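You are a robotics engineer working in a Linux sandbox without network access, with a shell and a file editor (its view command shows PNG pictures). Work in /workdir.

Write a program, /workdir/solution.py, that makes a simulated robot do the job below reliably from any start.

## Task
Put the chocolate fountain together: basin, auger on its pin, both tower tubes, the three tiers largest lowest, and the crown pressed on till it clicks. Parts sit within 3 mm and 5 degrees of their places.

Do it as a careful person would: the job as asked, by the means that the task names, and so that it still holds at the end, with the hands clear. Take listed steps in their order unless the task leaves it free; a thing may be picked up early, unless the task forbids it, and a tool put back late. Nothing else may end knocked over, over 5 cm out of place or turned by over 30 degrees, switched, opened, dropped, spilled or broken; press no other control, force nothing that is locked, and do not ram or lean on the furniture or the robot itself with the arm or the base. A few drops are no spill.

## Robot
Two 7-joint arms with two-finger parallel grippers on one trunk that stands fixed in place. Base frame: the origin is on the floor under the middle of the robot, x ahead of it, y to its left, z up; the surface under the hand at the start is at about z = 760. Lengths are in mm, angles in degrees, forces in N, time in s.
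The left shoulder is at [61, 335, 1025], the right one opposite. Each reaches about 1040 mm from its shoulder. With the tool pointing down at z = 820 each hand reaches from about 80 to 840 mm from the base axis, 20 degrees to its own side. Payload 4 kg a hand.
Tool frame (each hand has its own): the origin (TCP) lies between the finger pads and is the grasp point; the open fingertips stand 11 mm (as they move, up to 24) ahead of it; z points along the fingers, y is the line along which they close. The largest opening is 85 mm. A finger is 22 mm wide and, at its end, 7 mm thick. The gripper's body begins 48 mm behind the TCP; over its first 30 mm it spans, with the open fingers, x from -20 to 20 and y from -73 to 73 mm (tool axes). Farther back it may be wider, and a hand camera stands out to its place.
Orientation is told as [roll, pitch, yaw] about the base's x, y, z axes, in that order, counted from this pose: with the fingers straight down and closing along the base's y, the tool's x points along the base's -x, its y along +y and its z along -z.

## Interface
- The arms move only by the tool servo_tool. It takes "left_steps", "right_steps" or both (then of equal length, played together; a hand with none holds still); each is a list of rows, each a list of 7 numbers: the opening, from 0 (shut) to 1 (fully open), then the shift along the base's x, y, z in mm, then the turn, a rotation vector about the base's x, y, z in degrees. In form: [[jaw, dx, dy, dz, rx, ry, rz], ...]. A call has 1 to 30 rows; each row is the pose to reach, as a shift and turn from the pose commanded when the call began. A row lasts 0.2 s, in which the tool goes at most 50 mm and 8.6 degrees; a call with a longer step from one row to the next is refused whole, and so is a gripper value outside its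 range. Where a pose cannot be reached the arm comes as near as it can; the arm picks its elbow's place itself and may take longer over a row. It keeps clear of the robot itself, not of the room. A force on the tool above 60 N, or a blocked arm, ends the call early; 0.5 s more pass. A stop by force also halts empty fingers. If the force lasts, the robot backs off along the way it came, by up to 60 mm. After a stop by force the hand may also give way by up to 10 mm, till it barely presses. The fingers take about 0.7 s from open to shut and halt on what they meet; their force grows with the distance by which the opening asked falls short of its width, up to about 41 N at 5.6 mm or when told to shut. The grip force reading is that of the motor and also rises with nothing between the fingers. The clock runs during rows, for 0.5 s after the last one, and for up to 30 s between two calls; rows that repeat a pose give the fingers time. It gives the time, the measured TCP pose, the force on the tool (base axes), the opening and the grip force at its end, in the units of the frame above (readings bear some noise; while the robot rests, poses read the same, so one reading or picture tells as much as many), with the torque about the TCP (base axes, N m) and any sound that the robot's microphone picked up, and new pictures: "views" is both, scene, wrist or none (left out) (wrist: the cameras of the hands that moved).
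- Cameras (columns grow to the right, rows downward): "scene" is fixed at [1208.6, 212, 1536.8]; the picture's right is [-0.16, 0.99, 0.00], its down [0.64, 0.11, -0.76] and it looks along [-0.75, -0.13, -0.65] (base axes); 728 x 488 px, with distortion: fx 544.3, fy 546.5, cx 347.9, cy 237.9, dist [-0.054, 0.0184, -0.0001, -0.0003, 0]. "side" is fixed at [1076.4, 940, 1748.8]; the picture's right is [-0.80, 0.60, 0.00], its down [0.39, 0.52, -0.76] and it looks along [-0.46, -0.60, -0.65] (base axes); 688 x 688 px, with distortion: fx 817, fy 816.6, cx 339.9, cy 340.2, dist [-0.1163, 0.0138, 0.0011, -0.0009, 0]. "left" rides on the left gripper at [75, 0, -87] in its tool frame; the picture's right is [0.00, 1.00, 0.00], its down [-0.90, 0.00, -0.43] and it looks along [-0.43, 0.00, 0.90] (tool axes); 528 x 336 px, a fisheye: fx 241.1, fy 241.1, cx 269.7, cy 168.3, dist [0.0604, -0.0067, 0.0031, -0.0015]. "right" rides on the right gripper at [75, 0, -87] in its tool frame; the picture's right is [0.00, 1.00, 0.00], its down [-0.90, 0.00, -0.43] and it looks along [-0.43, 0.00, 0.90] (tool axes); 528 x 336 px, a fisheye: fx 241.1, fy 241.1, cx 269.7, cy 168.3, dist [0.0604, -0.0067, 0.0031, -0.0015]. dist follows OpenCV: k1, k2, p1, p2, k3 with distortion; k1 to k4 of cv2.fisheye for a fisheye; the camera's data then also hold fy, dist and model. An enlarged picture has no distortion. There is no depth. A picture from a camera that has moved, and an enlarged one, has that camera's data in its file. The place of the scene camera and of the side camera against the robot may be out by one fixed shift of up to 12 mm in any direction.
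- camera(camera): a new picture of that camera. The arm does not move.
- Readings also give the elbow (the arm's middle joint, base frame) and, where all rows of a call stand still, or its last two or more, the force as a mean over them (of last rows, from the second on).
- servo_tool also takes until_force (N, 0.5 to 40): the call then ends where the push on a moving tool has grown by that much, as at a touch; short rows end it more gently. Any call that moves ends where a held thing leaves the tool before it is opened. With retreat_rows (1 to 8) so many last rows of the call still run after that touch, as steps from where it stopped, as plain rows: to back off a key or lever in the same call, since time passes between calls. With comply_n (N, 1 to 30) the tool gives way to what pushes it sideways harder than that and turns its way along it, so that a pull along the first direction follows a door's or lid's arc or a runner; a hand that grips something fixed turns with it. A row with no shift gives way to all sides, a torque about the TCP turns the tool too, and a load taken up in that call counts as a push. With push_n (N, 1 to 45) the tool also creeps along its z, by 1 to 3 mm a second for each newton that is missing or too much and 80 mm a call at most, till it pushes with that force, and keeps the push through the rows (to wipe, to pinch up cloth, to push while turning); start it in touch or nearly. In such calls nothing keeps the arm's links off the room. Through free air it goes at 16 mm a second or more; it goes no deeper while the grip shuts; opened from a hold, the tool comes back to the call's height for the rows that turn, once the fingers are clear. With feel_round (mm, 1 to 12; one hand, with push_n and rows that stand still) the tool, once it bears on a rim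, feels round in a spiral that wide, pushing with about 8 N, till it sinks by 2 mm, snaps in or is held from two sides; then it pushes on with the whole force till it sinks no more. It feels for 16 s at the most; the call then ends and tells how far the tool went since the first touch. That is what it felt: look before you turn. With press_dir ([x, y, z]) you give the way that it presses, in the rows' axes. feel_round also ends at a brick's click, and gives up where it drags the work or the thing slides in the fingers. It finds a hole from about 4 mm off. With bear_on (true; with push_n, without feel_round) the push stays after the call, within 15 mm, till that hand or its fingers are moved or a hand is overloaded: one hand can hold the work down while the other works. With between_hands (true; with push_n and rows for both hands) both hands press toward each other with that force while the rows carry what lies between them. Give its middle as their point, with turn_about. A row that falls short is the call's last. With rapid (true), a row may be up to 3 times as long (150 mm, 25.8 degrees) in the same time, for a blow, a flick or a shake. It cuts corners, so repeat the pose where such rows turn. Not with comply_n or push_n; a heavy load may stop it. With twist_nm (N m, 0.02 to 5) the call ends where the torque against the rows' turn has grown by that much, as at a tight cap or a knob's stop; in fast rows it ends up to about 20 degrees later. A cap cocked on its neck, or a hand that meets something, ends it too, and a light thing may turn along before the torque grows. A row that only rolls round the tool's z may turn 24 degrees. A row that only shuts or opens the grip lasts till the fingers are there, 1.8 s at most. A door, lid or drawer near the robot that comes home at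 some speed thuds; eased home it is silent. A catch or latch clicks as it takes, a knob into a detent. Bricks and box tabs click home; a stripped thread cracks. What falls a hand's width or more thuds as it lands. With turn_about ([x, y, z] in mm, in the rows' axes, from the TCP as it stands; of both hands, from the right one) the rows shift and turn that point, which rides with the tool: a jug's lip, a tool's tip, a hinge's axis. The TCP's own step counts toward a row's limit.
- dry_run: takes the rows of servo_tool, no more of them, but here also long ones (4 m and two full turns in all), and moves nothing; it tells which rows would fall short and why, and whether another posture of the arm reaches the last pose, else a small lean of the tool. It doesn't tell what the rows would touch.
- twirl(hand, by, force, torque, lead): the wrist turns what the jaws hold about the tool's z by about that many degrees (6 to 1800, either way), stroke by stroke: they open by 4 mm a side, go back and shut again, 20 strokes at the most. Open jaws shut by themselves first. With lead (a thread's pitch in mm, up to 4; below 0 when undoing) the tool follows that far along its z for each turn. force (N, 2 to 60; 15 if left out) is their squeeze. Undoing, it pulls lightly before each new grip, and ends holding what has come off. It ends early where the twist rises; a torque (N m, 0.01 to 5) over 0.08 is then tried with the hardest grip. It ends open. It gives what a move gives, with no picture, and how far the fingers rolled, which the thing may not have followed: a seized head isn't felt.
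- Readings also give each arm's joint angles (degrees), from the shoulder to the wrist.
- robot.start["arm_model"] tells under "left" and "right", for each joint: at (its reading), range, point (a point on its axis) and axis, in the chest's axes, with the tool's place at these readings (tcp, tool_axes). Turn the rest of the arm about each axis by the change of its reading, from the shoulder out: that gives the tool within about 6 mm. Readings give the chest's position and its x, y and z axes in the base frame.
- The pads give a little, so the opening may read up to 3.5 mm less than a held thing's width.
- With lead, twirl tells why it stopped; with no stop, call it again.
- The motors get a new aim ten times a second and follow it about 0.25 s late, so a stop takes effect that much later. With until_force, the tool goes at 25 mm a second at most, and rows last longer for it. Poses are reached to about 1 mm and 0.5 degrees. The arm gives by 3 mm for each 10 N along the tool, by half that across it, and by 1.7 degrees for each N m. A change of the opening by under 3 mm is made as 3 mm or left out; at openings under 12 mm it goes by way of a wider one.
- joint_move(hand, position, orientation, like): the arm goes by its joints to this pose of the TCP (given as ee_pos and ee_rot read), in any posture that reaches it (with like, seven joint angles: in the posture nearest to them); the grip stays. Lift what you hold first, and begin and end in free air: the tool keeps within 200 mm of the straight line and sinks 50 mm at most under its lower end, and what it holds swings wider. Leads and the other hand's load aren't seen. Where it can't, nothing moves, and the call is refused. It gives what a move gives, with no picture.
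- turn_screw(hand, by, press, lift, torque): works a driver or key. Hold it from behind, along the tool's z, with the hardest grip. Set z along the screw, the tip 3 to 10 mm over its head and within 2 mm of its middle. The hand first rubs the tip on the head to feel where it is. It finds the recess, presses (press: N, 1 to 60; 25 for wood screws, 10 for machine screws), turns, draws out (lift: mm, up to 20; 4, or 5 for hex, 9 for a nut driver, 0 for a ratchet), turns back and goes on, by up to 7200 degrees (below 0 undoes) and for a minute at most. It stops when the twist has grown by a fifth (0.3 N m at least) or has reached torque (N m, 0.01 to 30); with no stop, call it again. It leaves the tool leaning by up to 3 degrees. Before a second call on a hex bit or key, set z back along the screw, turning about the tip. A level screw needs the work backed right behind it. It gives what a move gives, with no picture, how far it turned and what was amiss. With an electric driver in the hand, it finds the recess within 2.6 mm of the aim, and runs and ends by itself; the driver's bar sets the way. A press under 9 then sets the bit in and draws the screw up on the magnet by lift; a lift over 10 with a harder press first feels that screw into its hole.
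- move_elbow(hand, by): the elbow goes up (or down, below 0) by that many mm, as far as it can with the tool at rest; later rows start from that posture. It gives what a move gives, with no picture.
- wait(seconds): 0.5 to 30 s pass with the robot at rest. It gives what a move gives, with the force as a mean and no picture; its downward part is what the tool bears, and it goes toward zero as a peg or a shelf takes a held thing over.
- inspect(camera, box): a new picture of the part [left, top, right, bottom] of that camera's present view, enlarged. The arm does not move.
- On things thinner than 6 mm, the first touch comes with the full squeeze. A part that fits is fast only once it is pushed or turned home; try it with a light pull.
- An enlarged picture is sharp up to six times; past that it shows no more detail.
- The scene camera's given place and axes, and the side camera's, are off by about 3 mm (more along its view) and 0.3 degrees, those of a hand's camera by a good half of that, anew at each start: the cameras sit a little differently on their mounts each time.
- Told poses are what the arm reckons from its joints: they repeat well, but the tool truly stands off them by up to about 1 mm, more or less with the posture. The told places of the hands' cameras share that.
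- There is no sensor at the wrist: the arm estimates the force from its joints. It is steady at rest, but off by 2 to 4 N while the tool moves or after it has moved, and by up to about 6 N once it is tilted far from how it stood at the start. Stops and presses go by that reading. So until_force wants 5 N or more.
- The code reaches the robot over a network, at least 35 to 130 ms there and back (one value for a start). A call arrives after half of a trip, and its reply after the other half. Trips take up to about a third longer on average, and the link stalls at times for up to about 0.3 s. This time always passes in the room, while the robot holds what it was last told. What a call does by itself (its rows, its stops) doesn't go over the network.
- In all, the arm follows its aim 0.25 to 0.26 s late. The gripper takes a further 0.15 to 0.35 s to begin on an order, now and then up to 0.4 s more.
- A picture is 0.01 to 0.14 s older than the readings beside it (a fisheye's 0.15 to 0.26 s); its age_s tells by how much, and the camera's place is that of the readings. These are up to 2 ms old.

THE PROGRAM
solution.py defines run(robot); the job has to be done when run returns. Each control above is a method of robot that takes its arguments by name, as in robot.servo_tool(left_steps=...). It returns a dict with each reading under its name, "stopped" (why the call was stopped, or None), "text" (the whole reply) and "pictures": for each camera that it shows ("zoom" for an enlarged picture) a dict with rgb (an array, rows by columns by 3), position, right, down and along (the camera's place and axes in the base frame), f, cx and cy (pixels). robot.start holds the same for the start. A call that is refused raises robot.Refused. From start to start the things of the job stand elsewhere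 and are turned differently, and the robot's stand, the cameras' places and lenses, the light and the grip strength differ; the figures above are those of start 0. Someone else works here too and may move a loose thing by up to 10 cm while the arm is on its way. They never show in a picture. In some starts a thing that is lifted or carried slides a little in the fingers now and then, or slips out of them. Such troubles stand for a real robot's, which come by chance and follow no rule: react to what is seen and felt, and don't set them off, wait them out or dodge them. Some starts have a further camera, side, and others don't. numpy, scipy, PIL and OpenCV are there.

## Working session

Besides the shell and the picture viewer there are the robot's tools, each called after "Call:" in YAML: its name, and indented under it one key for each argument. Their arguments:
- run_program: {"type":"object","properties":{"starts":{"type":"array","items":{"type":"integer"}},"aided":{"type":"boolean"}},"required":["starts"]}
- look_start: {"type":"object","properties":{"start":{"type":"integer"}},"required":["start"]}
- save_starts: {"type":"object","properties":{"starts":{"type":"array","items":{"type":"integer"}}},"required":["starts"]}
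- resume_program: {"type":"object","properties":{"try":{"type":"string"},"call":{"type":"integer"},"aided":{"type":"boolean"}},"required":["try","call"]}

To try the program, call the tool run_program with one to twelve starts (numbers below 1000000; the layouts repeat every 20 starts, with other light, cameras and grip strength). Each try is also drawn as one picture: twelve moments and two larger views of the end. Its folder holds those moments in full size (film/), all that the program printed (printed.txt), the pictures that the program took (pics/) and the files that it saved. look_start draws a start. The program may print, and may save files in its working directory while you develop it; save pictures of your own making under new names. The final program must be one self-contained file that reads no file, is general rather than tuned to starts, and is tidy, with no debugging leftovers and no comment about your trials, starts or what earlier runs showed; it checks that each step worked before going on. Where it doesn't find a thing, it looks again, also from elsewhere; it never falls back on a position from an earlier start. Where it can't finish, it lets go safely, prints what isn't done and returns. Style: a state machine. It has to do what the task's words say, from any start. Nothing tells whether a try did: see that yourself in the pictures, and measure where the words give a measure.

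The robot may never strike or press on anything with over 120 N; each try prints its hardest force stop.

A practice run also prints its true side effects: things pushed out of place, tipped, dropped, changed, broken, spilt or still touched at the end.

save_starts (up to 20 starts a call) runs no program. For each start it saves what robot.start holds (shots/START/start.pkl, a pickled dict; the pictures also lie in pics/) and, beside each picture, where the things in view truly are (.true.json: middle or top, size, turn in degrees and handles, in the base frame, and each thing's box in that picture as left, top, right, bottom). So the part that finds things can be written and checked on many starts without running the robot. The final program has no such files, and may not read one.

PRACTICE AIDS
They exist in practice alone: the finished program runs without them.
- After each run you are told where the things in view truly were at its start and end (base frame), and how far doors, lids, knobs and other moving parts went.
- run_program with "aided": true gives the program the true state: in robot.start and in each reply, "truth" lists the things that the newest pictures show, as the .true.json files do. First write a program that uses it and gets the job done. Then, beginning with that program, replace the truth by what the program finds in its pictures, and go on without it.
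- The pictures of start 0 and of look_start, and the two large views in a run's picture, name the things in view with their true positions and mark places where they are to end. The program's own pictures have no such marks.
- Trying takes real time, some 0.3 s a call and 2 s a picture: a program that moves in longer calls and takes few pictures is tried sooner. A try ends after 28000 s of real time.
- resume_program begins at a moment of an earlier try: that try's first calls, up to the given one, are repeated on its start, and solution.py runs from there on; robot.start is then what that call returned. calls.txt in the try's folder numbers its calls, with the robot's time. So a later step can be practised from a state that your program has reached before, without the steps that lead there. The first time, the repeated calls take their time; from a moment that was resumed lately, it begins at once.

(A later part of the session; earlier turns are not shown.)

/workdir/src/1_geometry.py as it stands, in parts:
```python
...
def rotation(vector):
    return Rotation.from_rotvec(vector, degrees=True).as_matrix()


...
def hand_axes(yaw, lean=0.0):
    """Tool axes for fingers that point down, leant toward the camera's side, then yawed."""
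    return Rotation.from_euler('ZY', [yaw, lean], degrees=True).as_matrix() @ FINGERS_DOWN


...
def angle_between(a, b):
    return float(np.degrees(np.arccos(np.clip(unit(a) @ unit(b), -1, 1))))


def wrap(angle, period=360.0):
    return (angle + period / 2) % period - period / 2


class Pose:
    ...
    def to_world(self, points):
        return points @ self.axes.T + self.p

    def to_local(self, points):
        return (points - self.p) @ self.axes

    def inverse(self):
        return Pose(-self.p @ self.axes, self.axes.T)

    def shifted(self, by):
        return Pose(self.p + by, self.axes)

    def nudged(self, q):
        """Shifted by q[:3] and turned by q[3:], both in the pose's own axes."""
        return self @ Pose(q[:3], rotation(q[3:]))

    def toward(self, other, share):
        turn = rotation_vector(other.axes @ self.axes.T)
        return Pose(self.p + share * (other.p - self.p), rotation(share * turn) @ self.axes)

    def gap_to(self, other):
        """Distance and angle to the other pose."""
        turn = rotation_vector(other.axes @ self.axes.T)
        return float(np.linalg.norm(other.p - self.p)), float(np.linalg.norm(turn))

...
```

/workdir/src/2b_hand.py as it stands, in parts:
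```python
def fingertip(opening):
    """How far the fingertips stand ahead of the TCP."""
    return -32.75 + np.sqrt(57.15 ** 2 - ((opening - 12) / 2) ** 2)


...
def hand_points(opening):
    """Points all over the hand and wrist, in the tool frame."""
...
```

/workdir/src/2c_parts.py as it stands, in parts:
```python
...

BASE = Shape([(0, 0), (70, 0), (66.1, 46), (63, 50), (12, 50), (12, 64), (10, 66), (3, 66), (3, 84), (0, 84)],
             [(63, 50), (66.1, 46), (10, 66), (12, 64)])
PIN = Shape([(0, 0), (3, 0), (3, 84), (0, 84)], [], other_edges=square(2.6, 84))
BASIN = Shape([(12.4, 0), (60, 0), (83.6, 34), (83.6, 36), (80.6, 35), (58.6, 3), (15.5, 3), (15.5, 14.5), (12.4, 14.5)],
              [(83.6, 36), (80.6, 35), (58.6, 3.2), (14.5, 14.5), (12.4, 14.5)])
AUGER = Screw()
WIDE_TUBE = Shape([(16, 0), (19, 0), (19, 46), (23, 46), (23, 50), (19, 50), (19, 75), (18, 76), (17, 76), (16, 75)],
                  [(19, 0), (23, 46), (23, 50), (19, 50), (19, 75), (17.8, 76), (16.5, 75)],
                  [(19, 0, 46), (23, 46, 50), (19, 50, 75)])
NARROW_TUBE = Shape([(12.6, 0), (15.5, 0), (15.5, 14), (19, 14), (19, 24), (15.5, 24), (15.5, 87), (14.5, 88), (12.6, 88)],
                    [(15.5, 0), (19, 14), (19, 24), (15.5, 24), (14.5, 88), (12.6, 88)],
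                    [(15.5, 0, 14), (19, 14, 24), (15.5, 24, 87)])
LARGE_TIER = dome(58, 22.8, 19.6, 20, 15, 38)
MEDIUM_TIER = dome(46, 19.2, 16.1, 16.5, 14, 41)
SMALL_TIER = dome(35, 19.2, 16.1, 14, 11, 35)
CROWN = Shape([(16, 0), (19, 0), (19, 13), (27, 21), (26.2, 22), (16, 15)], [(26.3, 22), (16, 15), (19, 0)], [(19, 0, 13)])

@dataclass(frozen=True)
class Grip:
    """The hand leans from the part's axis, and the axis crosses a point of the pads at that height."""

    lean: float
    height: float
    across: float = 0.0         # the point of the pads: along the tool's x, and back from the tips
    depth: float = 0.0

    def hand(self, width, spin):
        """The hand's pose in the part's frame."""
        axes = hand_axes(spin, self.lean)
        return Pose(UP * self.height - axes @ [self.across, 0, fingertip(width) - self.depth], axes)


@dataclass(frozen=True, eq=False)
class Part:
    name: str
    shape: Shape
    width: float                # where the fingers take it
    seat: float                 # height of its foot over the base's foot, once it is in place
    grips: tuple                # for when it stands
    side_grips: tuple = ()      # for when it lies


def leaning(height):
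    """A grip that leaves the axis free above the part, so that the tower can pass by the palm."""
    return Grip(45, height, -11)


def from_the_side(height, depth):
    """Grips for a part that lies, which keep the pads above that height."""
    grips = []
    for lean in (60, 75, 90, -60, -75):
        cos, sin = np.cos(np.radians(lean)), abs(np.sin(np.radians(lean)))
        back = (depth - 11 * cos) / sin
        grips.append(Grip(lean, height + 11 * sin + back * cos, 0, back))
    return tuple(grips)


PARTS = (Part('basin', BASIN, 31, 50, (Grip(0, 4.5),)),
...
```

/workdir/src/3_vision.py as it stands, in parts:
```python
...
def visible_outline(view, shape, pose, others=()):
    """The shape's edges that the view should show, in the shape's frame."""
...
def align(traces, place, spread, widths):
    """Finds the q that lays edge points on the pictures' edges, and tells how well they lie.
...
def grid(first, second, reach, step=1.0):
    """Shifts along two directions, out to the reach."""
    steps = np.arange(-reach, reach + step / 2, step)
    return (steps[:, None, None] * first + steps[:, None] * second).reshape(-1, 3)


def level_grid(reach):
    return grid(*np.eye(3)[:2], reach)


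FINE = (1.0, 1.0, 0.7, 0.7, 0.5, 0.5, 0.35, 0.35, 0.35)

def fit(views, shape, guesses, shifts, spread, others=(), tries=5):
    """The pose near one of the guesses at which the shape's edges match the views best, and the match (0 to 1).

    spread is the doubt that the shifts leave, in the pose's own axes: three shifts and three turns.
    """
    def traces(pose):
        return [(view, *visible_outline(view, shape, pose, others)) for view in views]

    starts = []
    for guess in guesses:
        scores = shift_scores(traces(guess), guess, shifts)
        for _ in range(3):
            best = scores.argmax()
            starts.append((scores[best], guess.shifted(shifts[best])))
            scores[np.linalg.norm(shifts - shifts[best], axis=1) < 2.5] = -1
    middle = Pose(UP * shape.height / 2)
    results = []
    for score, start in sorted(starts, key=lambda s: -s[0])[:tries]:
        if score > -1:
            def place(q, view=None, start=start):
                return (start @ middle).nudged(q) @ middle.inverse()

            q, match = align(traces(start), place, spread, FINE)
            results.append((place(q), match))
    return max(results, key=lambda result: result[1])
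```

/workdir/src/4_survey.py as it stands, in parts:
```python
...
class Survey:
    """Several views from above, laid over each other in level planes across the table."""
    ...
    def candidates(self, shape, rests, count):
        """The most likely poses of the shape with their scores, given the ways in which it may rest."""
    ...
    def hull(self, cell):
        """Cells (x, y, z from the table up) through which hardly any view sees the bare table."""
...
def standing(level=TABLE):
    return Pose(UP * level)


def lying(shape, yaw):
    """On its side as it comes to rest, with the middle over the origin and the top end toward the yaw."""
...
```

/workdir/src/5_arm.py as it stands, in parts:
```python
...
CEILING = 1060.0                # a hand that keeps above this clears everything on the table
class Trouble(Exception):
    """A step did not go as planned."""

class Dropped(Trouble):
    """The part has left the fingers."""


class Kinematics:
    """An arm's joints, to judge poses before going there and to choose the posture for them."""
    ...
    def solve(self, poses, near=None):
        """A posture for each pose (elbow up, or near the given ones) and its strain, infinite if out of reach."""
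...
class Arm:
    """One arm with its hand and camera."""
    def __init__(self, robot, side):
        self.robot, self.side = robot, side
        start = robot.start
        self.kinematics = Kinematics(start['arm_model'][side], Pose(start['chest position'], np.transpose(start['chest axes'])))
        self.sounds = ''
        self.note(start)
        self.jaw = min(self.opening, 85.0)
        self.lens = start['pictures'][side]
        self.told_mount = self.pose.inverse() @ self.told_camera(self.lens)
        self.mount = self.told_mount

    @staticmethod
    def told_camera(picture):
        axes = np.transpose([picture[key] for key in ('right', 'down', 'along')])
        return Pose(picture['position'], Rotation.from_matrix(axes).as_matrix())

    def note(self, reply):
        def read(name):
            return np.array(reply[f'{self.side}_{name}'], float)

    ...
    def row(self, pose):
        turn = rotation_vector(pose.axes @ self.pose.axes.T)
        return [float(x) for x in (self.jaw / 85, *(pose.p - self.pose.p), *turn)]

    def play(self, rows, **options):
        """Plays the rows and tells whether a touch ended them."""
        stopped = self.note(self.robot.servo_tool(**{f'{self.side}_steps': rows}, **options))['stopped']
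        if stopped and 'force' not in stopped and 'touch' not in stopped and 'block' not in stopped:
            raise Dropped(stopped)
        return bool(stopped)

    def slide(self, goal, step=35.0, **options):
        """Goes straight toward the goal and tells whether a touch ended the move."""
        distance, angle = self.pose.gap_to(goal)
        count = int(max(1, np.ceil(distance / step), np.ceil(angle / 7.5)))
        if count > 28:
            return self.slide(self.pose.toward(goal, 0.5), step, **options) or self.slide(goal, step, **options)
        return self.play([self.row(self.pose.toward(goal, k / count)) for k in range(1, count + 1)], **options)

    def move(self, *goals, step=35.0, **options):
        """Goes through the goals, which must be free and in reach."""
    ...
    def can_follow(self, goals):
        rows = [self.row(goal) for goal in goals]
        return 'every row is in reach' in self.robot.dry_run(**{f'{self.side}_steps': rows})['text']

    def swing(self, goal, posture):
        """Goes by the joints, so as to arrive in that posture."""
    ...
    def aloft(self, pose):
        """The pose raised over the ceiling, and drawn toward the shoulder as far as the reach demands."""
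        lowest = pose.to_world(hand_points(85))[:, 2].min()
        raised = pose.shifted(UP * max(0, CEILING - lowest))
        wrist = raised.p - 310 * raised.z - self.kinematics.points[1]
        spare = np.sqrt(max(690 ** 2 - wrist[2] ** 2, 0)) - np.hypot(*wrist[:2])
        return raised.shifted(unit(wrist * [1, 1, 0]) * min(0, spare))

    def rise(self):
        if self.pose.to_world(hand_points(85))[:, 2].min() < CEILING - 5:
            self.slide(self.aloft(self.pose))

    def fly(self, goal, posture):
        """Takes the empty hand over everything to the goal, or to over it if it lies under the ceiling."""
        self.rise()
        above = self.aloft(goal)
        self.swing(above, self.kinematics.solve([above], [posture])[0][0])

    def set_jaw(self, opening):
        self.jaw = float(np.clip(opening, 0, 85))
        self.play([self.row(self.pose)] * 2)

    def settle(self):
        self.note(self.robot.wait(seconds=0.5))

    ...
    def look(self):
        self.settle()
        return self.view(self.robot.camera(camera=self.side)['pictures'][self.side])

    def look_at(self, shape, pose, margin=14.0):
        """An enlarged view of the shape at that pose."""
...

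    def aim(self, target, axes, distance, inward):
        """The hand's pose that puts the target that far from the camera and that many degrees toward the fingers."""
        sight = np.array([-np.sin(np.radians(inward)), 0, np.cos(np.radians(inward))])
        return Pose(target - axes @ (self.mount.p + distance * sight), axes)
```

```bash
cd /workdir; python3 - <<'E'
p='src/5_arm.py'; s=open(p).read()
s=s.replace('''class Dropped(Trouble):
    """The part has left the fingers."""


''','')
s=s.replace('''        """Plays the rows and tells whether a touch ended them."""
        stopped = self.note(self.robot.servo_tool(**{f'{self.side}_steps': rows}, **options))['stopped']
        if stopped and 'force' not in stopped and 'touch' not in stopped and 'block' not in stopped:
            raise Dropped(stopped)
        return bool(stopped)
''','''        """Plays the rows and tells whether something stopped them."""
        return bool(self.note(self.robot.servo_tool(**{f'{self.side}_steps': rows}, **options))['stopped'])
''').replace("tells whether a touch ended the move","tells whether something stopped the hand")
s=s.replace('''        self.told_mount = self.pose.inverse() @ self.told_camera(self.lens)
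        self.mount = self.told_mount

    @staticmethod
    def told_camera(picture):
        axes = np.transpose([picture[key] for key in ('right', 'down', 'along')])
        return Pose(picture['position'], Rotation.from_matrix(axes).as_matrix())
''','''        axes = np.transpose([self.lens[key] for key in ('right', 'down', 'along')])
        self.mount = self.pose.inverse() @ Pose(self.lens['position'], Rotation.from_matrix(axes).as_matrix())
''')
s=s[:s.index("    def aim(")]+'''    def lookout(self, target, slant, yaws, distance=None):
        """The easiest of the yaws from which to see the target at that slant: a pose and its posture."""
        inward = np.clip(slant, 5, 22)
        if distance is None:
            distance = max((CEILING + 105 - target[2]) / np.cos(np.radians(slant)), 190)
        sight = self.mount.p + distance * rotation([0, -inward, 0]) @ UP
        poses = [Pose(target - axes @ sight, axes) for axes in (hand_axes(yaw, inward - slant) for yaw in yaws)]
        postures, strain = self.kinematics.solve(poses)
        best = np.argmin(strain + abs(postures - self.joints).max(1) / 100)
        if not np.isfinite(strain[best]):
            raise Trouble(f'the {self.side} hand cannot get a view of it')
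        return poses[best], postures[best]


'''
open(p,'w').write(s)

p='src/3_vision.py'; s=open(p).read()
s=s.replace("def fit(views, shape, guesses, shifts, spread, others=(), tries=5):","def fit(views, shape, guesses, shifts, spread, others=(), axes=None, tries=6):")
s=s.replace("spread is the doubt that the shifts leave, in the pose's own axes: three shifts and three turns.","spread is the doubt that the shifts leave: three shifts and three turns, in these axes or the shape's own.")
s=s.replace('''    middle = Pose(UP * shape.height / 2)
    results = []''','''    results = []''')
s=s.replace('''            def place(q, view=None, start=start):
                return (start @ middle).nudged(q) @ middle.inverse()
''','''            middle = Pose(start.to_world(UP * shape.height / 2), start.axes if axes is None else axes)

            def place(q, view=None, middle=middle, rest=middle.inverse() @ start):
                return middle.nudged(q) @ rest
''')
open(p,'w').write(s)

p='src/2c_parts.py'; s=open(p).read()
s=s.replace("[(63, 50), (66.1, 46), (10, 66), (12, 64)])","[(63, 50.5), (66.1, 46.5), (10, 66.5), (12, 64.5)])")
s=s.replace("(66.1, 46), (63, 50), (12, 50), (12, 64), (10, 66), (3, 66)","(66.1, 46), (63, 50), (12, 50), (12, 64), (10, 66), (3, 66)")
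s=s[:s.index("@dataclass(frozen=True)")]+'''@dataclass(frozen=True)
class Grip:
    """The hand leans from the part's axis, and the axis crosses a point of the pads at that height."""

    width: float
    height: float
    lean: float = 0.0
    across: float = 0.0         # the point of the pads: along the tool's x, and back from the tips
    back: float = 0.0

    @property
    def point(self):
        return np.array([self.across, 0, fingertip(self.width) - self.back])

    def hand(self, spin):
        """The hand's pose in the part's frame."""
        axes = hand_axes(spin, self.lean)
        return Pose(UP * self.height - axes @ self.point, axes)


@dataclass(frozen=True, eq=False)
class Part:
    name: str
    shape: Shape
    seat: float                 # height of its foot over the base's foot, once it is in place
    grips: tuple                # for when it stands, the best first
    side_grips: tuple = ()      # for when it lies


def leaning(width, height):
    """A grip that leaves the axis free above the part, so that the tower can pass by the palm."""
    return Grip(width, height, 45, -11)


def from_the_side(width, height, depth):
    """Grips for a part that lies: the pads keep above that height and reach that deep past its axis."""
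    grips = []
    for lean in (60, 75, 90, -60, -75):
        cos, sin = np.cos(np.radians(lean)), abs(np.sin(np.radians(lean)))
        back = (depth - 11 * cos) / sin
        grips.append(Grip(width, height + 11 * sin + back * cos, lean, 0, back))
    return tuple(grips)


PARTS = (Part('basin', BASIN, 50, (Grip(31, 4.5),)),
         Part('auger', AUGER, 66, (Grip(8, 122.5),), from_the_side(8, 122.5, 8.5)),
         Part('wide tube', WIDE_TUBE, 53, (leaning(38, 52.5),), from_the_side(38, 52.5, 14)),
         Part('narrow tube', NARROW_TUBE, 115, (Grip(31, 57), leaning(31, 55)),
              from_the_side(31, 48, 11.5) + from_the_side(31, 27, 12) + from_the_side(38, 16, 13)),
         Part('large tier', LARGE_TIER, 88, (leaning(46, 22),)),
         Part('medium tier', MEDIUM_TIER, 125, (Grip(38, 22), leaning(38, 20))),
         Part('small tier', SMALL_TIER, 155, (Grip(38, 18), leaning(38, 17))),
         Part('crown', CROWN, 192, (Grip(54, 9),)))


'''
open(p,'w').write(s)
E
cat > src/6_plan.py <<'E'
# ---------------------------------------------------------------------------- planning

class Room:
    """What is in the way: the things that have been found, and the hull of whatever else was seen."""

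    CELL = 6.0

    def __init__(self):
        self.things = {}
        self.distances = None

    def others(self, *names):
        return [thing for name, thing in self.things.items() if name not in names]

    def take_hull(self, survey):
        solid = survey.hull(self.CELL)
        cells = np.argwhere(solid)
        points = cells * self.CELL + [*survey.CORNER, TABLE + self.CELL]
        for shape, pose in self.things.values():
            local = pose.to_local(points)
            inside = shape.radius + 10 - np.hypot(local[:, 0], local[:, 1])
            shadow = (inside > 0) & (local[:, 2] < shape.height + 10 + 1.5 * inside) & (pose.z[2] > 0.7)
            solid[tuple(cells[shadow | (shape.distance(local) < 14)].T)] = False
        labels, _ = ndimage.label(solid)
        solid &= (np.bincount(labels.ravel()) > 60)[labels]
        self.distances = ndimage.distance_transform_edt(~np.pad(solid, ((0, 0), (0, 0), (0, 10)))) * self.CELL - self.CELL / 2

    def clearances(self, points, *ignored):
        """For sets of points (..., n, 3): how near each set comes to the hull, and to each thing."""
        cells = np.moveaxis((points - [*Survey.CORNER, TABLE + self.CELL]) / self.CELL, -1, 0)
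        gaps = [ndimage.map_coordinates(self.distances, cells, order=1, mode='nearest')]
        gaps += [shape.distance(pose.to_local(points)) for shape, pose in self.others(*ignored)]
        return np.stack([gap.min(-1) for gap in gaps], -1)

    def crowding(self, poses, points, *ignored):
        """A cost for each pose of the points, and for the way straight up from it."""
        world = np.array([[pose.to_world(points) + UP * rise for rise in (0, 25, 60, 110)] for pose in poses])
        gaps = self.clearances(world, *ignored).min(1)
        low = world[:, 0, :, 2].min(1) < TABLE + 1.5
        return ((np.maximum(22 - gaps, 0) / 4) ** 2 + 150 * (gaps < 2)).sum(1) + np.where(low, np.inf, 0)

    def way_up(self, pose, points, name):
        """A level shift, mostly none, after which the points can rise past whatever overhangs them."""
        shifts = [np.zeros(3)] + [rotation([0, 0, yaw]) @ [reach, 0, 0] for reach in (20, 35, 50) for yaw in range(0, 360, 30)]
        world = pose.to_world(points)
        costs = []
        for shift in shifts:
            steps = [shift / 2] + [shift + UP * rise for rise in range(0, 130, 12)]
            gaps = self.clearances(world + np.array(steps)[:, None], name).min(0)
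            costs.append((np.maximum(12 - gaps, 0) ** 2).sum() + np.linalg.norm(shift))
        return shifts[int(np.argmin(costs))]

    def way_across(self, start, goal, points, name):
        """Goals that take the points up from the start, clear across, and down to the goal."""
        for z in start.p[2] + np.arange(0, 300, 15):
            up, over = (pose.shifted(UP * max(0, z - pose.p[2])) for pose in (start, goal))
            world = np.array([up.toward(over, share).to_world(points) for share in np.linspace(0, 1, 25)])
            lowest = world[..., 2].min()
            if lowest > CEILING - 20 or (lowest > TABLE + 105 and self.clearances(world, name).min() > 18):
                break
        return [up, over, goal]


@dataclass
class Plan:
    """How one hand takes one part to the tower."""

    grip: Grip
    opening: float
    hand: Pose                  # in the part's frame
    yaw: float                  # of the part on the tower
    pick_posture: np.ndarray
    place_posture: np.ndarray
    cost: float


def make_plan(arm, part, room, seat, yaws):
    """The cheapest way for the arm to take the part to its seat at one of the yaws, if there is any."""
    pose = room.things[part.name][1]
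    upright = pose.z[2] > 0.7
    down = -pose.axes[2]
    best = None
    for rank, grip in enumerate(part.grips if upright else part.side_grips):
        spins = np.arange(0, 360, 15) if upright else [np.degrees(np.arctan2(down[1], down[0])) + 180 * (grip.lean > 0)]
        hands = [grip.hand(spin) for spin in spins]
        picks = [pose @ hand for hand in hands]
        postures, costs = arm.kinematics.solve(picks)
        costs += arm.kinematics.solve([arm.aloft(pick) for pick in picks], postures)[1] / 2 + rank * (4 if upright else 0.3)
        openings = np.minimum(grip.width + np.array([22, 10]), 85)
        crowding = np.array([room.crowding(picks, hand_points(opening), part.name) for opening in openings]) + [[0], [6]]
        costs += crowding.min(0)
        for k in np.argsort(costs)[:3]:
            if not np.isfinite(costs[k]):
                break
            places = [Pose(seat, rotation([0, 0, yaw])) @ hands[k] for yaw in yaws]
            ends, extra = arm.kinematics.solve(places)
            extra += arm.kinematics.solve([place.shifted(UP * 120) for place in places], ends)[1]
            extra += room.crowding(places, hand_points(grip.width + 14), part.name) + abs(ends - postures[k]).max(1) / 30
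            extra += [max(0, 4 * place.z[1] * SIDE[arm.side]) ** 3 for place in places]
            j = np.argmin(extra)
            if np.isfinite(extra[j]) and (best is None or costs[k] + extra[j] < best.cost):
                best = Plan(grip, float(openings[crowding[:, k].argmin()]), hands[k], yaws[j], postures[k], ends[j], costs[k] + extra[j])
    return best


E
cat > src/7_job.py <<'E'
# ---------------------------------------------------------------------------- the job

def rests(shape):
    """Sets of poses in which a loose part may be found."""
    if not shape.slender:
        return [[standing()]]
    return [[standing(), standing(TABLE + STAND)], [lying(shape, yaw) for yaw in range(0, 360, 10)]]


def measure(view, shape, guess, others, reach=8):
    """The pose of a loose part near the guess, and how many times over it matches well enough."""
    middle = guess.to_world(UP * shape.height / 2)
    spins = range(0, 360, 20) if shape is AUGER else [0]
    if guess.z[2] > 0.7:
        levels = [TABLE, TABLE + STAND] if shape.slender else [TABLE]
        poses = [Pose([*middle[:2], level]) for level in levels]
        spread, enough = [1.5, 1.5, 0.5, 0, 0, 10 * (shape is AUGER)], 0.45
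    else:
        yaw = np.degrees(np.arctan2(guess.z[1], guess.z[0]))
        poses = [lying(shape, yaw + turn + end).shifted(middle * [1, 1, 0]) for turn in range(-8, 9, 4) for end in (0, 180)]
        spread, enough = [1.5, 1.5, 0.5, 0.5, 0.5, 3], 0.26
    guesses = [pose.nudged([0, 0, 0, 0, 0, spin]) for pose in poses for spin in spins]
    pose, match = fit([view], shape, guesses, level_grid(reach), spread, others, np.eye(3))
    return pose, match / enough


class Job:
    """The state machine: each state is a method that returns the next one."""

    TRIES = 5                   # for each part
    ALL_ROUND = np.arange(0, 360, 30)

    def __init__(self, robot):
        self.arms = {side: Arm(robot, side) for side in SIDE}
        self.room = Room()
        self.todo = list(PARTS)
        self.tries = 0
        self.calibrated = False
        self.axis = None        # the base's foot
        self.pin_yaw = 0.0
        self.arm = self.plan = self.held = self.picked_at = None

    def run(self):
        state = self.survey
        while state:
            try:
                state = state()
            except Trouble as trouble:
                print(f'{self.part.name if self.todo else "end"}: {trouble}')
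                self.tries += 1
                state = self.recover if self.tries < self.TRIES + 2 else None
        print('Not done: ' + ', '.join(part.name for part in self.todo) if self.todo else 'The fountain is together.')

    @property
    def part(self):
        return self.todo[0]

    @property
    def built(self):
        return [part for part in PARTS if part not in self.todo]

    @property
    def watcher(self):
        return next(arm for arm in self.arms.values() if arm is not self.arm)

    def seat_of(self, part, yaw=0.0):
        return Pose(self.axis + UP * part.seat, rotation([0, 0, yaw]))

    def set_axis(self, point):
        self.axis = np.array([point[0], point[1], TABLE])
        self.room.things['base'] = (BASE, Pose(self.axis))
        self.room.things.update({part.name: (part.shape, self.seat_of(part)) for part in self.built})

    # ------------------------------------------------------------------ looking

    def park(self, arm):
        """Takes the hand aside, to where it has the tower in view if that has been found."""
        sign = SIDE[arm.side]
        if self.axis is None:
            pose = Pose([330, 430 * sign, 1090], hand_axes(30 * sign))
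            arm.fly(pose, arm.kinematics.solve([pose])[0][0])
        else:
            arm.fly(*arm.lookout(self.axis + UP * 70, 50, -sign * np.array([60, 75, 90])))

    def use(self, arm):
        """Gives the work to this arm, and sends the other aside."""
        if arm is not self.arm:
            self.arm = arm
            self.park(self.watcher)
        return arm

    def arm_for(self, point):
        middle = 0 if self.axis is None else self.axis[1] / 2
        return self.arms['left' if point[1] > middle + 20 else 'right']

    def close_look(self, shape, pose, arm=None):
        middle = pose.to_world(UP * shape.height / 2)
        arm = self.use(arm or self.arm_for(middle))
        arm.fly(*arm.lookout(middle, 20, self.ALL_ROUND))
        return arm.look_at(shape, pose, 22)

    def survey(self):
        """Looks over the whole table, from other places each time, and finds what is still loose."""
        self.arm, views = None, []
        offset = np.array([(0, 0), (-35, 50), (30, -50)][self.tries % 3])
        for side, arm in self.arms.items():
            self.use(arm).set_jaw(85)
            for x, y, yaw, lean in ((350, 450, 30, 0), (350, 150, 10, 0), (560, 170, 10, -15), (560, 450, 30, -15),
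                                    (560, 450, 180, 0), (560, 150, 180, 0)):
                pose = Pose([x + offset[0], (y + offset[1]) * SIDE[side], 1085], hand_axes(yaw * SIDE[side], lean))
                arm.fly(pose, arm.kinematics.solve([pose])[0][0])
                views.append((arm, arm.look()))
        self.find_base(Survey([view for _, view in views]))
        for arm, view in views:
            view.camera = view.hand @ arm.mount
        survey = Survey([view for _, view in views])
        self.find_parts(survey)
        self.room.take_hull(survey)
        if self.part.name not in self.room.things:
            raise Trouble('it is nowhere to be seen')
        return self.approach

    def find_base(self, survey):
        shape, level = (BASIN, PARTS[0].seat) if self.built else (BASE, 0)
        for _, guess in survey.candidates(shape, [standing(TABLE + level)], 3):
            tower = [(part.shape, guess.shifted(UP * (part.seat - level))) for part in self.built[1:]]
            pose, match = fit([self.close_look(shape, guess)], shape, [guess], level_grid(8), [2, 2, 3, 0, 0, 0], tower)
            if match > 0.5:
                self.set_axis(pose.p)
                if not self.calibrated:
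                    self.set_axis(np.mean([self.calibrate(arm) for arm in self.arms.values()], 0))
                    self.calibrated = True
                return
        raise Trouble('the base is nowhere to be seen')

    def calibrate(self, arm):
        """Finds how the camera truly sits on the hand, and where the base is, from views all round it."""
        self.use(arm)
        base, views = Pose(self.axis), []
        for yaw, slant, distance in ((0, 20, 330), (0, 20, 230), (90, -30, 270), (180, 20, 230), (270, 10, 330)):
            pose, posture = arm.lookout(base.p + UP * 60, slant, (yaw + np.array([0, 20, 40])) * SIDE[arm.side], distance)
            arm.fly(pose, posture)
            arm.move(pose, until_force=10)
            views.append(arm.look_at(BASE, base, 8))

        def place(q, view):
            return view.camera @ view.camera.nudged(q[:6]).inverse() @ base.shifted(q[6:])

        q, match = align([(view, *visible_outline(view, BASE, base)) for view in views], place,
                         [2.5, 2.5, 2.5, 0.25, 0.25, 0.25, 3, 3, 0.5], (3, 3, 3, 2, 2, 1.5) + FINE)
        if match < 0.55:
            raise Trouble('the views of the base do not agree')
        arm.mount = arm.mount.nudged(q[:6])
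        for view in views:
            view.camera = view.hand @ arm.mount
        base = base.shifted(q[6:])
        pins = [fit([view], PIN, [base.nudged([0, 0, 0, 0, 0, yaw]) for yaw in range(0, 90, 10)],
                    grid(*np.eye(3)[:2], 1, 0.5), [0.5, 0.5, 0, 0, 0, 6]) for view in views]
        self.pin_yaw = np.degrees(np.angle(sum(match * np.exp(4j * np.radians(pin.yaw)) for pin, match in pins))) / 4
        return base.p

    def find_parts(self, survey):
        """Goes over the likely places with a close look at each, until every loose part is found."""
        for part in self.todo:
            self.room.things.pop(part.name, None)
        seen = []
        for count in (2, 6):
            for kind in (0, 1):
                likely = [(score, part, pose) for part in self.todo if part.name not in self.room.things
                          for poses in rests(part.shape)[kind:kind + 1]
                          for score, pose in survey.candidates(part.shape, poses, count + 2)]
                for score, part, guess in sorted(likely, key=lambda entry: -entry[0]):
                    middle = guess.to_world(UP * part.shape.height / 2)
                    taken = any(np.hypot(*(middle - pose.to_world(UP * shape.height / 2))[:2]) < shape.radius
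                                for shape, pose in self.room.things.values())
                    tried = any(k == kind and np.hypot(*(middle - point)[:2]) < 6 for k, point in seen)
                    if part.name in self.room.things or taken or tried or score < (0.42, 0.8)[kind] - 0.04 * (count - 2):
                        continue
                    seen.append((kind, middle))
                    self.identify(part.shape, guess)

    def identify(self, shape, guess):
        """Notes which of the missing parts, if any, is at the guess."""
        try:
            view = self.close_look(shape, guess)
        except Trouble:
            return
        middle = guess.to_world(UP * shape.height / 2)
        found = [(*measure(view, part.shape, Pose(middle - guess.z * part.shape.height / 2, guess.axes), self.room.others()), part)
                 for part in self.todo if part.name not in self.room.things and (guess.z[2] > 0.7 or part.side_grips)]
        pose, match, part = max(found, key=lambda entry: entry[1])
        if match > 1:
            self.room.things[part.name] = (part.shape, pose)

    def still_there(self, arm):
        """Measures the part afresh from where the hand is, and gives the pose in which to take it."""
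        shape, pose = self.room.things[self.part.name]
        upright = pose.z[2] > 0.7
        turns = [0] if upright else [-4, 0, 4]
        middle = Pose(pose.to_world(UP * shape.height / 2))
        guesses = [middle.nudged([0, 0, 0, 0, 0, turn]) @ middle.inverse() @ pose for turn in turns]
        pose, match = fit([arm.look_at(shape, pose)], shape, guesses, level_grid(5),
                          [1.5, 1.5, 0.5, 0, 0, 2 * (shape.slender)], self.room.others(self.part.name), np.eye(3))
        if match < (0.33 if upright else 0.2):
            raise Trouble('it is no longer where it was')
        self.room.things[self.part.name] = (shape, pose)
        return pose @ self.plan.hand

    # ------------------------------------------------------------------ taking a part

    def approach(self):
        """Chooses hand and grip, and brings the open hand to just above the part."""
        part = self.part
        if part.name not in self.room.things:
            return self.survey
        pose = self.room.things[part.name][1]
        yaws = self.pin_yaw + np.arange(0, 360, 90 if part.shape is AUGER else 15)
        near = self.arm_for(pose.p)
        for arm in sorted(self.arms.values(), key=lambda arm: arm is not near):
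            self.plan = make_plan(arm, part, self.room, self.seat_of(part).p, yaws)
            if self.plan:
                break
        else:
            raise Trouble('neither hand can take it')
        self.use(arm).fly(pose @ self.plan.hand, self.plan.pick_posture)
        arm.set_jaw(85)
        arm.move(self.still_there(arm).shifted(UP * 70), step=25)
        return self.grasp

    def grasp(self):
        arm, grip = self.arm, self.plan.grip
        pick = self.still_there(arm)
        arm.set_jaw(self.plan.opening)
        arm.move(pick.shifted(UP * 45))
        arm.move(pick, step=10, until_force=7)
        arm.set_jaw(0)
        self.held, self.picked_at = arm.pose.inverse() @ self.room.things[self.part.name][1], arm.pose
        if abs(arm.opening - grip.width) > 4:
            raise Trouble(f'the fingers hold {arm.opening:.0f} mm and not {grip.width:.0f}')
        return self.carry

    def holds(self):
        self.arm.settle()
        return self.held is not None and self.arm.opening > self.plan.grip.width - 5

    def load(self):
        """Points all over the hand and what it holds, in the tool frame."""
        return np.vstack([hand_points(self.plan.grip.width), self.held.to_world(self.part.shape.surface)])

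    def hand_for(self, rise):
        """The hand's pose that holds the part that far over its seat."""
        return self.seat_of(self.part, self.plan.yaw).shifted(UP * rise) @ self.held.inverse()

    def clear_of_tower(self):
        """How far over its seat the part is clear of the tower's top."""
        return max([BASE.height] + [part.seat + part.shape.height for part in self.built]) - self.part.seat

    def transport(self, goal, then, posture):
        """Takes the held part up and across to the goal, from where the hand can go on to the next."""
        arm = self.arm
        up, over, goal = self.room.way_across(arm.pose, goal, self.load(), self.part.name)
        straight = arm.can_follow([up, over, goal, then])
        arm.move(up, step=25)
        if straight:
            arm.move(over)
        else:
            arm.swing(over, arm.kinematics.solve([over], [posture])[0][0])
        arm.move(goal, step=20)

    def carry(self):
        arm = self.arm
        lifted = arm.pose.shifted(UP * 8)
        shift = self.room.way_up(lifted, self.load(), self.part.name)
        arm.move(lifted, lifted.shifted(shift) if shift.any() else lifted.shifted(UP * 20), step=8)
        self.transport(self.hand_for(self.clear_of_tower() + 25), self.hand_for(-8), self.plan.place_posture)
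        return self.line_up

    # ------------------------------------------------------------------ putting it on

    def check_tower(self):
        """Has the other hand see that the tower is still where it was, and follows it if it is not."""
        watcher = self.watcher
        name, level = ('basin', PARTS[0].seat) if self.built else ('base', 0)
        shape, pose = self.room.things[name]
        others = self.room.others(name, self.part.name) + [(self.part.shape, self.arm.pose @ self.held)]
        found, match = fit([watcher.look_at(shape, pose)], shape, [pose], level_grid(8), [2, 2, 0.5, 0, 0, 0], others)
        if match < 0.25:
            raise Trouble('the tower is no longer where it was')
        if np.linalg.norm(found.p - pose.p) > 3:
            self.set_axis(found.p)

    def check_grip(self):
        """Sees how the part sits in the fingers now."""
        arm, shape = self.arm, self.part.shape
        if not self.holds():
            raise Trouble('it has slipped out of the fingers')
        pads = arm.pose @ Pose(self.plan.grip.point)
        pose = arm.pose @ self.held
        guesses = [pads.nudged([0, 0, 0, 0, tilt, 0]) @ pads.inverse() @ pose for tilt in (0, -4, 4, -8, 8, -13, 13, -19, 19)]
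        view = arm.look_at(shape, pose)
        pose, match = fit([view], shape, guesses, grid(arm.pose.axes[:, 0], arm.pose.z, 8),
                          [1.5, 0.7, 1.5, 0.3, 1.5, 1], axes=arm.pose.axes)
        if match < 0.3:
            raise Trouble('it sits badly in the fingers')
        self.held = arm.pose.inverse() @ pose

    def line_up(self):
        self.check_tower()
        self.check_grip()
        self.arm.move(self.hand_for(self.clear_of_tower() + 8), step=15)
        return self.lower

    def height_over_seat(self):
        return self.arm.pose.to_world(self.held.p)[2] - self.seat_of(self.part).p[2]

    def lower(self):
        """Lets the part down until it meets something, and feels for the way on if that is too soon."""
        arm = self.arm
        arm.sounds = ''
        arm.slide(self.hand_for(-8), 8, until_force=8)
        for _ in range(2):
            if self.height_over_seat() < 2.5 or not self.holds():
                break
            arm.play([arm.row(arm.pose)] * 2, push_n=9, feel_round=4, press_dir=[0, 0, -1])
            arm.slide(arm.pose.shifted(-UP * (self.height_over_seat() + 8)), 8, until_force=8)
        if not self.holds():
            raise Trouble('it has slipped out of the fingers')
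        if self.height_over_seat() > 2.5:
            raise Trouble(f'it stops {self.height_over_seat():.0f} mm short of its seat')
        return self.release

    def let_go(self):
        arm = self.arm
        arm.set_jaw(self.plan.grip.width + 14)
        self.held = None
        arm.slide(arm.pose.shifted(UP * 30), 10)

    def release(self):
        self.let_go()
        self.arm.move(self.arm.pose.shifted(UP * max(self.clear_of_tower(), 10)), step=20)
        return self.verify

    def verify(self):
        """Looks whether the part sits in its place."""
        part, arm = self.part, self.arm
        seat = self.seat_of(part, self.plan.yaw)
        arm.rise()
        arm.set_jaw(85)
        view = self.close_look(part.shape, seat, arm)
        pose, match = fit([view], part.shape, [seat], level_grid(3), [1.5, 1.5, 2, 1.5, 1.5, 3], self.room.others(part.name))
        self.room.things[part.name] = (part.shape, pose)
        off = pose.p - seat.p
        if match < 0.3 or np.hypot(*off[:2]) > 2.8 or abs(off[2]) > 2.8 or angle_between(pose.z, UP) > 4:
            raise Trouble('it does not sit in its place')
        return self.press if part.shape is CROWN and 'snap' not in arm.sounds else self.next_part

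    def press(self):
        """Presses the crown down by its rim, a little harder each step, till it clicks."""
        arm = self.arm
        opening = 2 * CROWN.radius - 9
        rim = self.room.things[self.part.name][1].to_world(UP * CROWN.height)
        touch = Pose(rim + UP * fingertip(opening), arm.pose.axes)
        arm.set_jaw(opening)
        arm.move(touch.shifted(UP * 12), step=25)
        arm.settle()
        unloaded = arm.force[2]
        arm.slide(touch.shifted(-UP * 8), 4, until_force=8)
        for _ in range(16):
            if 'snap' in arm.sounds or arm.force[2] - unloaded > 49:
                break
            arm.play([arm.row(arm.pose.shifted(-UP * 1.5))] * 2)
        arm.slide(touch.shifted(UP * 40), 10)
        if 'snap' not in arm.sounds:
            raise Trouble('it has not clicked')
        return self.verify

    def next_part(self):
        self.todo.pop(0)
        self.tries = 0
        return self.approach if self.todo else self.finish

    # ------------------------------------------------------------------ ending and mending

    def recover(self):
        """Frees the hand, putting back what it holds, and starts over on the part or gives up."""
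        arm = self.arm
        if self.held is not None:
            if self.holds() and arm.pose.gap_to(self.picked_at)[0] > 5:
                if np.hypot(*(arm.pose.to_world(self.held.p) - self.axis)[:2]) < 20:
                    arm.slide(arm.pose.shifted(UP * max(0, self.clear_of_tower() + 20 - self.height_over_seat())), 15)
                self.transport(self.picked_at.shifted(UP * 40), self.picked_at, self.plan.pick_posture)
                arm.slide(self.picked_at.shifted(-UP * 10), 8, until_force=6)
            self.let_go()
        for each in self.arms.values():
            each.rise()
        return self.survey if self.todo and self.tries < self.TRIES else self.finish

    def finish(self):
        for arm in self.arms.values():
            self.park(arm)


def run(robot):
    Job(robot).run()
E
cat > dev/debug.py <<'E'


# ---- development logging
import time as _time, sys as _sys, pickle as _pickle
np.set_printoptions(precision=2, suppress=True, linewidth=200)
_TRUTH = {}; _FITS = []; _T = [0.0]; _JOB = []
_NAMES = {id(BASE): 'chocolate fountain base', id(PIN): 'chocolate fountain base', id(BASIN): 'fountain basin', id(AUGER): 'auger', id(WIDE_TUBE): 'wide tower tube',
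          id(NARROW_TUBE): 'narrow tower tube', id(LARGE_TIER): 'large fountain tier', id(MEDIUM_TIER): 'medium fountain tier', id(SMALL_TIER): 'small fountain tier', id(CROWN): 'fountain crown'}
class _Spy:
    def __init__(s, r): s.r = r; s.start = r.start; s.Refused = r.Refused; s.n = 0
    def __getattr__(s, name):
        def call(**kw):
            s.n += 1
            try: o = getattr(s.r, name)(**kw)
            except s.r.Refused as e:
                print(f'   #{s.n} {name} REFUSED {e}'); raise
            for t in o.get('truth') or []: _TRUTH[t['name']] = t
            _T[0] = o.get('time', _T[0])
            extra = [l[:170] for l in o['text'].split('\n') if l and not l.startswith(('left_', 'right_', 'time', 'chest', 'left joints', 'right joints', 'every row', 'truth', 'picture'))]
            if name not in ('inspect', 'camera') and (extra or o.get('stopped')):
                h = 'left' if 'left_steps' in kw or kw.get('hand') == 'left' else 'right'
                print(f'   #{s.n} {name}', o.get(h + '_ee_pos'), 'F', o.get(h + '_force'), 'w', o.get(h + '_grip_width'), extra)
            return o
        return call
_fit0 = fit
def fit(views, shape, guesses, shifts, spread, others=(), axes=None, tries=6):
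    pose, match = _fit0(views, shape, guesses, shifts, spread, others, axes, tries)
    who = _sys._getframe(1).f_code.co_name; name = _NAMES.get(id(shape), '?'); t = _TRUTH.get(name)
    mid = pose.to_world(UP * shape.height / 2)
    if shape is not PIN and (who != 'measure' or match > 0.25):
        line = f'   {who} {name[:11]} m={match:.2f} mid={mid} tilt={angle_between(pose.z, UP):.1f}'
        line += f' moved={mid - guesses[0].to_world(UP * shape.height / 2)}' if who != 'measure' else ''
        if t and np.linalg.norm(mid - t['centre']) < 30: line += f" err={mid - t['centre']} ttilt={t['tilt']}" + (f" dyaw={wrap(pose.yaw - t['yaw']):.1f}" if shape is AUGER else '')
        print(line)
    if shape is not PIN and (who != 'measure' or match > 0.25):
        v = views[0]
        _FITS.append(dict(who=who, name=name, pic=dict(v.picture, rgb=cv2.imencode('.jpg', v.picture['rgb'], [1, 97])[1]), camera=(v.camera.p, v.camera.axes), hand=(v.hand.p, v.hand.axes), opening=v.opening,
                          pose=(pose.p, pose.axes), guess=(guesses[0].p, guesses[0].axes), match=match, truth=t, others=[(_NAMES[id(s)], p.p, p.axes) for s, p in others]))
    return pose, match
_plan0 = make_plan
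def make_plan(arm, part, room, seat, yaws):
    p = _plan0(arm, part, room, seat, yaws)
    print('   plan', arm.side, p and (p.grip, p.opening, round(p.yaw), p.pick_posture.round(), p.place_posture.round(), round(p.cost, 1)))
    return p
def _log(name):
    f = getattr(Job, name)
    def g(self, *a):
        if name in ('approach', 'survey', 'recover', 'press', 'finish'): print(f'{name} {self.part.name if self.todo else ""} t={_T[0]} #{_JOB[0].n}')
        r = f(self, *a)
        if name == 'calibrate': print('   calibrate', a[0].side, r, a[0].mount.p, round(self.pin_yaw, 1))
        if name == 'lower': print(f'   lowered {self.height_over_seat():.1f}', self.arm.joints)
        return r
    setattr(Job, name, g)
for _n in ('survey', 'approach', 'lower', 'recover', 'press', 'finish', 'calibrate'): _log(_n)
_hull0 = Room.take_hull
def _hull(self, survey):
    _hull0(self, survey)
    _pickle.dump(dict(views=[(v.picture, (v.camera.p, v.camera.axes), (v.hand.p, v.hand.axes), v.opening) for v in survey.views],
                      things={k: (_NAMES[id(s)], p.p, p.axes) for k, (s, p) in self.things.items()}, truth=dict(_TRUTH)), open(f'survey{_JOB[0].n}.pkl', 'wb'))
Room.take_hull = _hull
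def run(robot):
    spy = _Spy(robot); _JOB.append(spy)
    try: Job(spy).run()
    finally:
        _pickle.dump(_FITS, open('fits.pkl', 'wb')); print('calls', spy.n, 'time', _T[0], 'cpu', round(_time.process_time()))
E
cat > dev/build.sh <<'E'
#!/bin/sh
cd /workdir
export LC_ALL=C
cat src/1_*.py src/2_*.py src/2b*.py src/2c*.py src/[3-7]_*.py > solution.py
[ "$1" = debug ] && cat dev/debug.py >> solution.py
python3 -m py_compile solution.py && wc -l solution.py
E
chmod +x dev/build.sh; dev/build.sh debug; python3 -m pyflakes solution.py 2>/dev/null | head
```

```text
1363 solution.py
```

Call:
run_program:
  starts: [0]
  aided: true

```text
start 0: the program ran to its end; ended at 914 s after 499 calls; force stops 0; side effects: none; picture: runs/011_start0/film.png
truly, at the start (base frame, mm): fountain basin middle [534.0, 308.0, 778.0], turned -83.0 degrees; auger middle [568.0, -77.0, 842.0], turned -85.0 degrees; wide tower tube middle [520.0, -178.0, 798.0], turned -122.0 degrees; large fountain tier middle [565.0, 526.0, 779.0], turned -62.0 degrees; narrow tower tube middle [503.0, -376.0, 804.0], turned 84.0 degrees; medium fountain tier middle [463.0, -74.0, 780.0], turned -86.0 degrees; small fountain tier middle [572.0, -293.0, 777.0], turned -89.0 degrees; fountain crown middle [425.0, -242.0, 771.0], turned -155.0 degrees; spray bottle trigger middle [728.0, -358.0, 985.0], turned to -0.0 degrees (shut 0.0, open 20.0); drying stand middle [573.0, -136.0, 773.0], turned -85.0 degrees; spray bottle middle [710.0, -390.0, 895.0], turned -120.0 degrees; chocolate fountain base middle [505.0, 70.0, 802.0], turned -90.0 degrees; clear tape roll middle [710.0, -150.0, 772.0], turned 110.0 degrees; turntable plate middle [762.0, 220.0, 871.0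], turned to -0.0 degrees (shut 0.0, open 360.0); brown tape roll middle [695.0, -20.0, 772.0], turned 110.0 degrees
truly, at the end (base frame, mm): fountain basin middle [504.0, 70.0, 828.0], turned -115.0 degrees; auger middle [504.0, 70.0, 896.0], turned -90.0 degrees; wide tower tube middle [505.0, 70.0, 851.0], turned -90.0 degrees; large fountain tier middle [505.0, 70.0, 866.0], turned -91.0 degrees; narrow tower tube middle [505.0, 71.0, 919.0], turned 175.0 degrees; medium fountain tier middle [505.0, 71.0, 906.0], turned -87.0 degrees; small fountain tier middle [505.0, 71.0, 933.0], turned -104.0 degrees; fountain crown middle [505.0, 71.0, 963.0], turned 163.0 degrees; spray bottle trigger middle [728.0, -358.0, 985.0], turned to -0.0 degrees (shut 0.0, open 20.0); drying stand middle [573.0, -136.0, 773.0], turned -85.0 degrees; spray bottle middle [710.0, -390.0, 895.0], turned -120.0 degrees; turntable plate middle [762.0, 220.0, 871.0], turned to -0.0 degrees (shut 0.0, open 360.0); clear tape roll middle [710.0, -150.0, 772.0], turned 110.0 degrees; tape hub middle [715.0, 485.0, 781.0], turned 120.0 degrees; chocolate fountain base middle [505.0, 70.0, 802.0], turned -90.0 degrees; cake turntable middle [762.0, 220.0, 807.0], turned 90.0 degrees
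truly, parts that move: spray bottle trigger turns from 0 (shut) to 20 (open) degrees: -0 at the start, -0 to -0 on the way, -0 at the end; turntable plate turns from 0 (shut) to 360 (open) degrees: -0 at the start, -0 to -0 on the way, -0 at the end
03.3   69.98 827.9 ] tilt=0.2 moved=[-2.01 -1.9   0.09] err=[-0.7  -0.02 -0.1 ] ttilt=0
   check_grip small fount m=0.85 mid=[ 505.03   70.38 1008.5 ] tilt=0.3 moved=[ 0.   -0.57 -0.04] err=[ 0.03  0.38 -0.5 ] ttilt=0
   #432 servo_tool [504.5, 71.8, 956.0] F [0.0, 0.4, 1.8] w 38.4 ["stopped in row 9 (right hand): the force on the tool changed by as much as was asked; the commanded pose now lies on the row's line, as far along as the tool got"]
   lowered 0.2 [ 32.3  45.9 -23.3  57.2  17.2  79.8  -7. ]
   verify small fount m=0.80 mid=[504.91  71.6  932.5 ] tilt=0.1 moved=[-0.1   0.39 -0.  ] err=[-0.09  0.6  -0.5 ] ttilt=0
approach crown t=841.9 #441
   plan right (Grip(width=54, height=9, lean=0.0, across=0.0, back=0.0), 76.0, 315, array([ -6.,  37., -28., 118.,  32.,  32.,  31.]), array([ 30.,  46., -29.,  54.,  21.,  85., -23.]), np.float64(3.7))
   still_there fountain cr m=0.83 mid=[ 425.19 -241.65  770.85] tilt=0.0 moved=[-0.22  0.68 -0.06] err=[ 0.19  0.35 -0.15] ttilt=0
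   still_there fountain cr m=0.81 mid=[ 425.53 -240.5   771.19] tilt=0.0 moved=[0.34 1.14 0.33] err=[0.53 1.5  0.19] ttilt=0
   check_tower fountain ba m=0.64 mid=[503.3   69.83 827.8 ] tilt=0.2 moved=[-2.01 -2.05 -0.01] err=[-0.7  -0.17 -0.2 ] ttilt=0
   check_grip fountain cr m=0.66 mid=[ 504.     70.79 1000.85] tilt=2.9 moved=[-0.55 -0.87 -1.84] err=[-0.    0.79 -1.15] ttilt=0
   #465 servo_tool [505.6, 71.6, 983.6] F [0.2, -0.3, 1.6] w 52.8 ["stopped in row 4 (right hand): the force on the tool changed by as much as was asked; the commanded pose now lies on the row's line, as far along as the tool got"]
   lowered -0.6 [ 33.7  42.1 -18.5  58.2  13.   78.7 -20.4]
   verify fountain cr m=0.82 mid=[504.73  70.9  962.33] tilt=0.7 moved=[-0.29 -0.31 -0.67] err=[-0.27  0.9  -1.67] ttilt=0
press crown t=882.6 #474
   #478 servo_tool [505.0, 71.3, 996.4] F [-0.8, -0.6, 2.1] w 45.1 ["stopped in row 6 (right hand): the force on the tool changed by as much as was asked; the commanded pose now lies on the row's line, as far along as the tool got"]
   #491 servo_tool [505.8, 71.4, 995.2] F [-0.3, -2.8, 26.2] w 42.9 ['heard: snap']
   #492 servo_tool [503.8, 70.5, 1008.6] F [1.0, -0.3, 0.5] w 45.1 ['stopped in row 5 (right hand): the held thing left the tool; the commanded pose is now the measured one']
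   verify fountain cr m=0.81 mid=[505.84  71.86 963.59] tilt=0.4 moved=[0.82 0.65 0.59] err=[0.84 0.86 0.59] ttilt=0
finish  t=908.6 #497
The fountain is together.
calls 499 time 914.0 cpu 67
```

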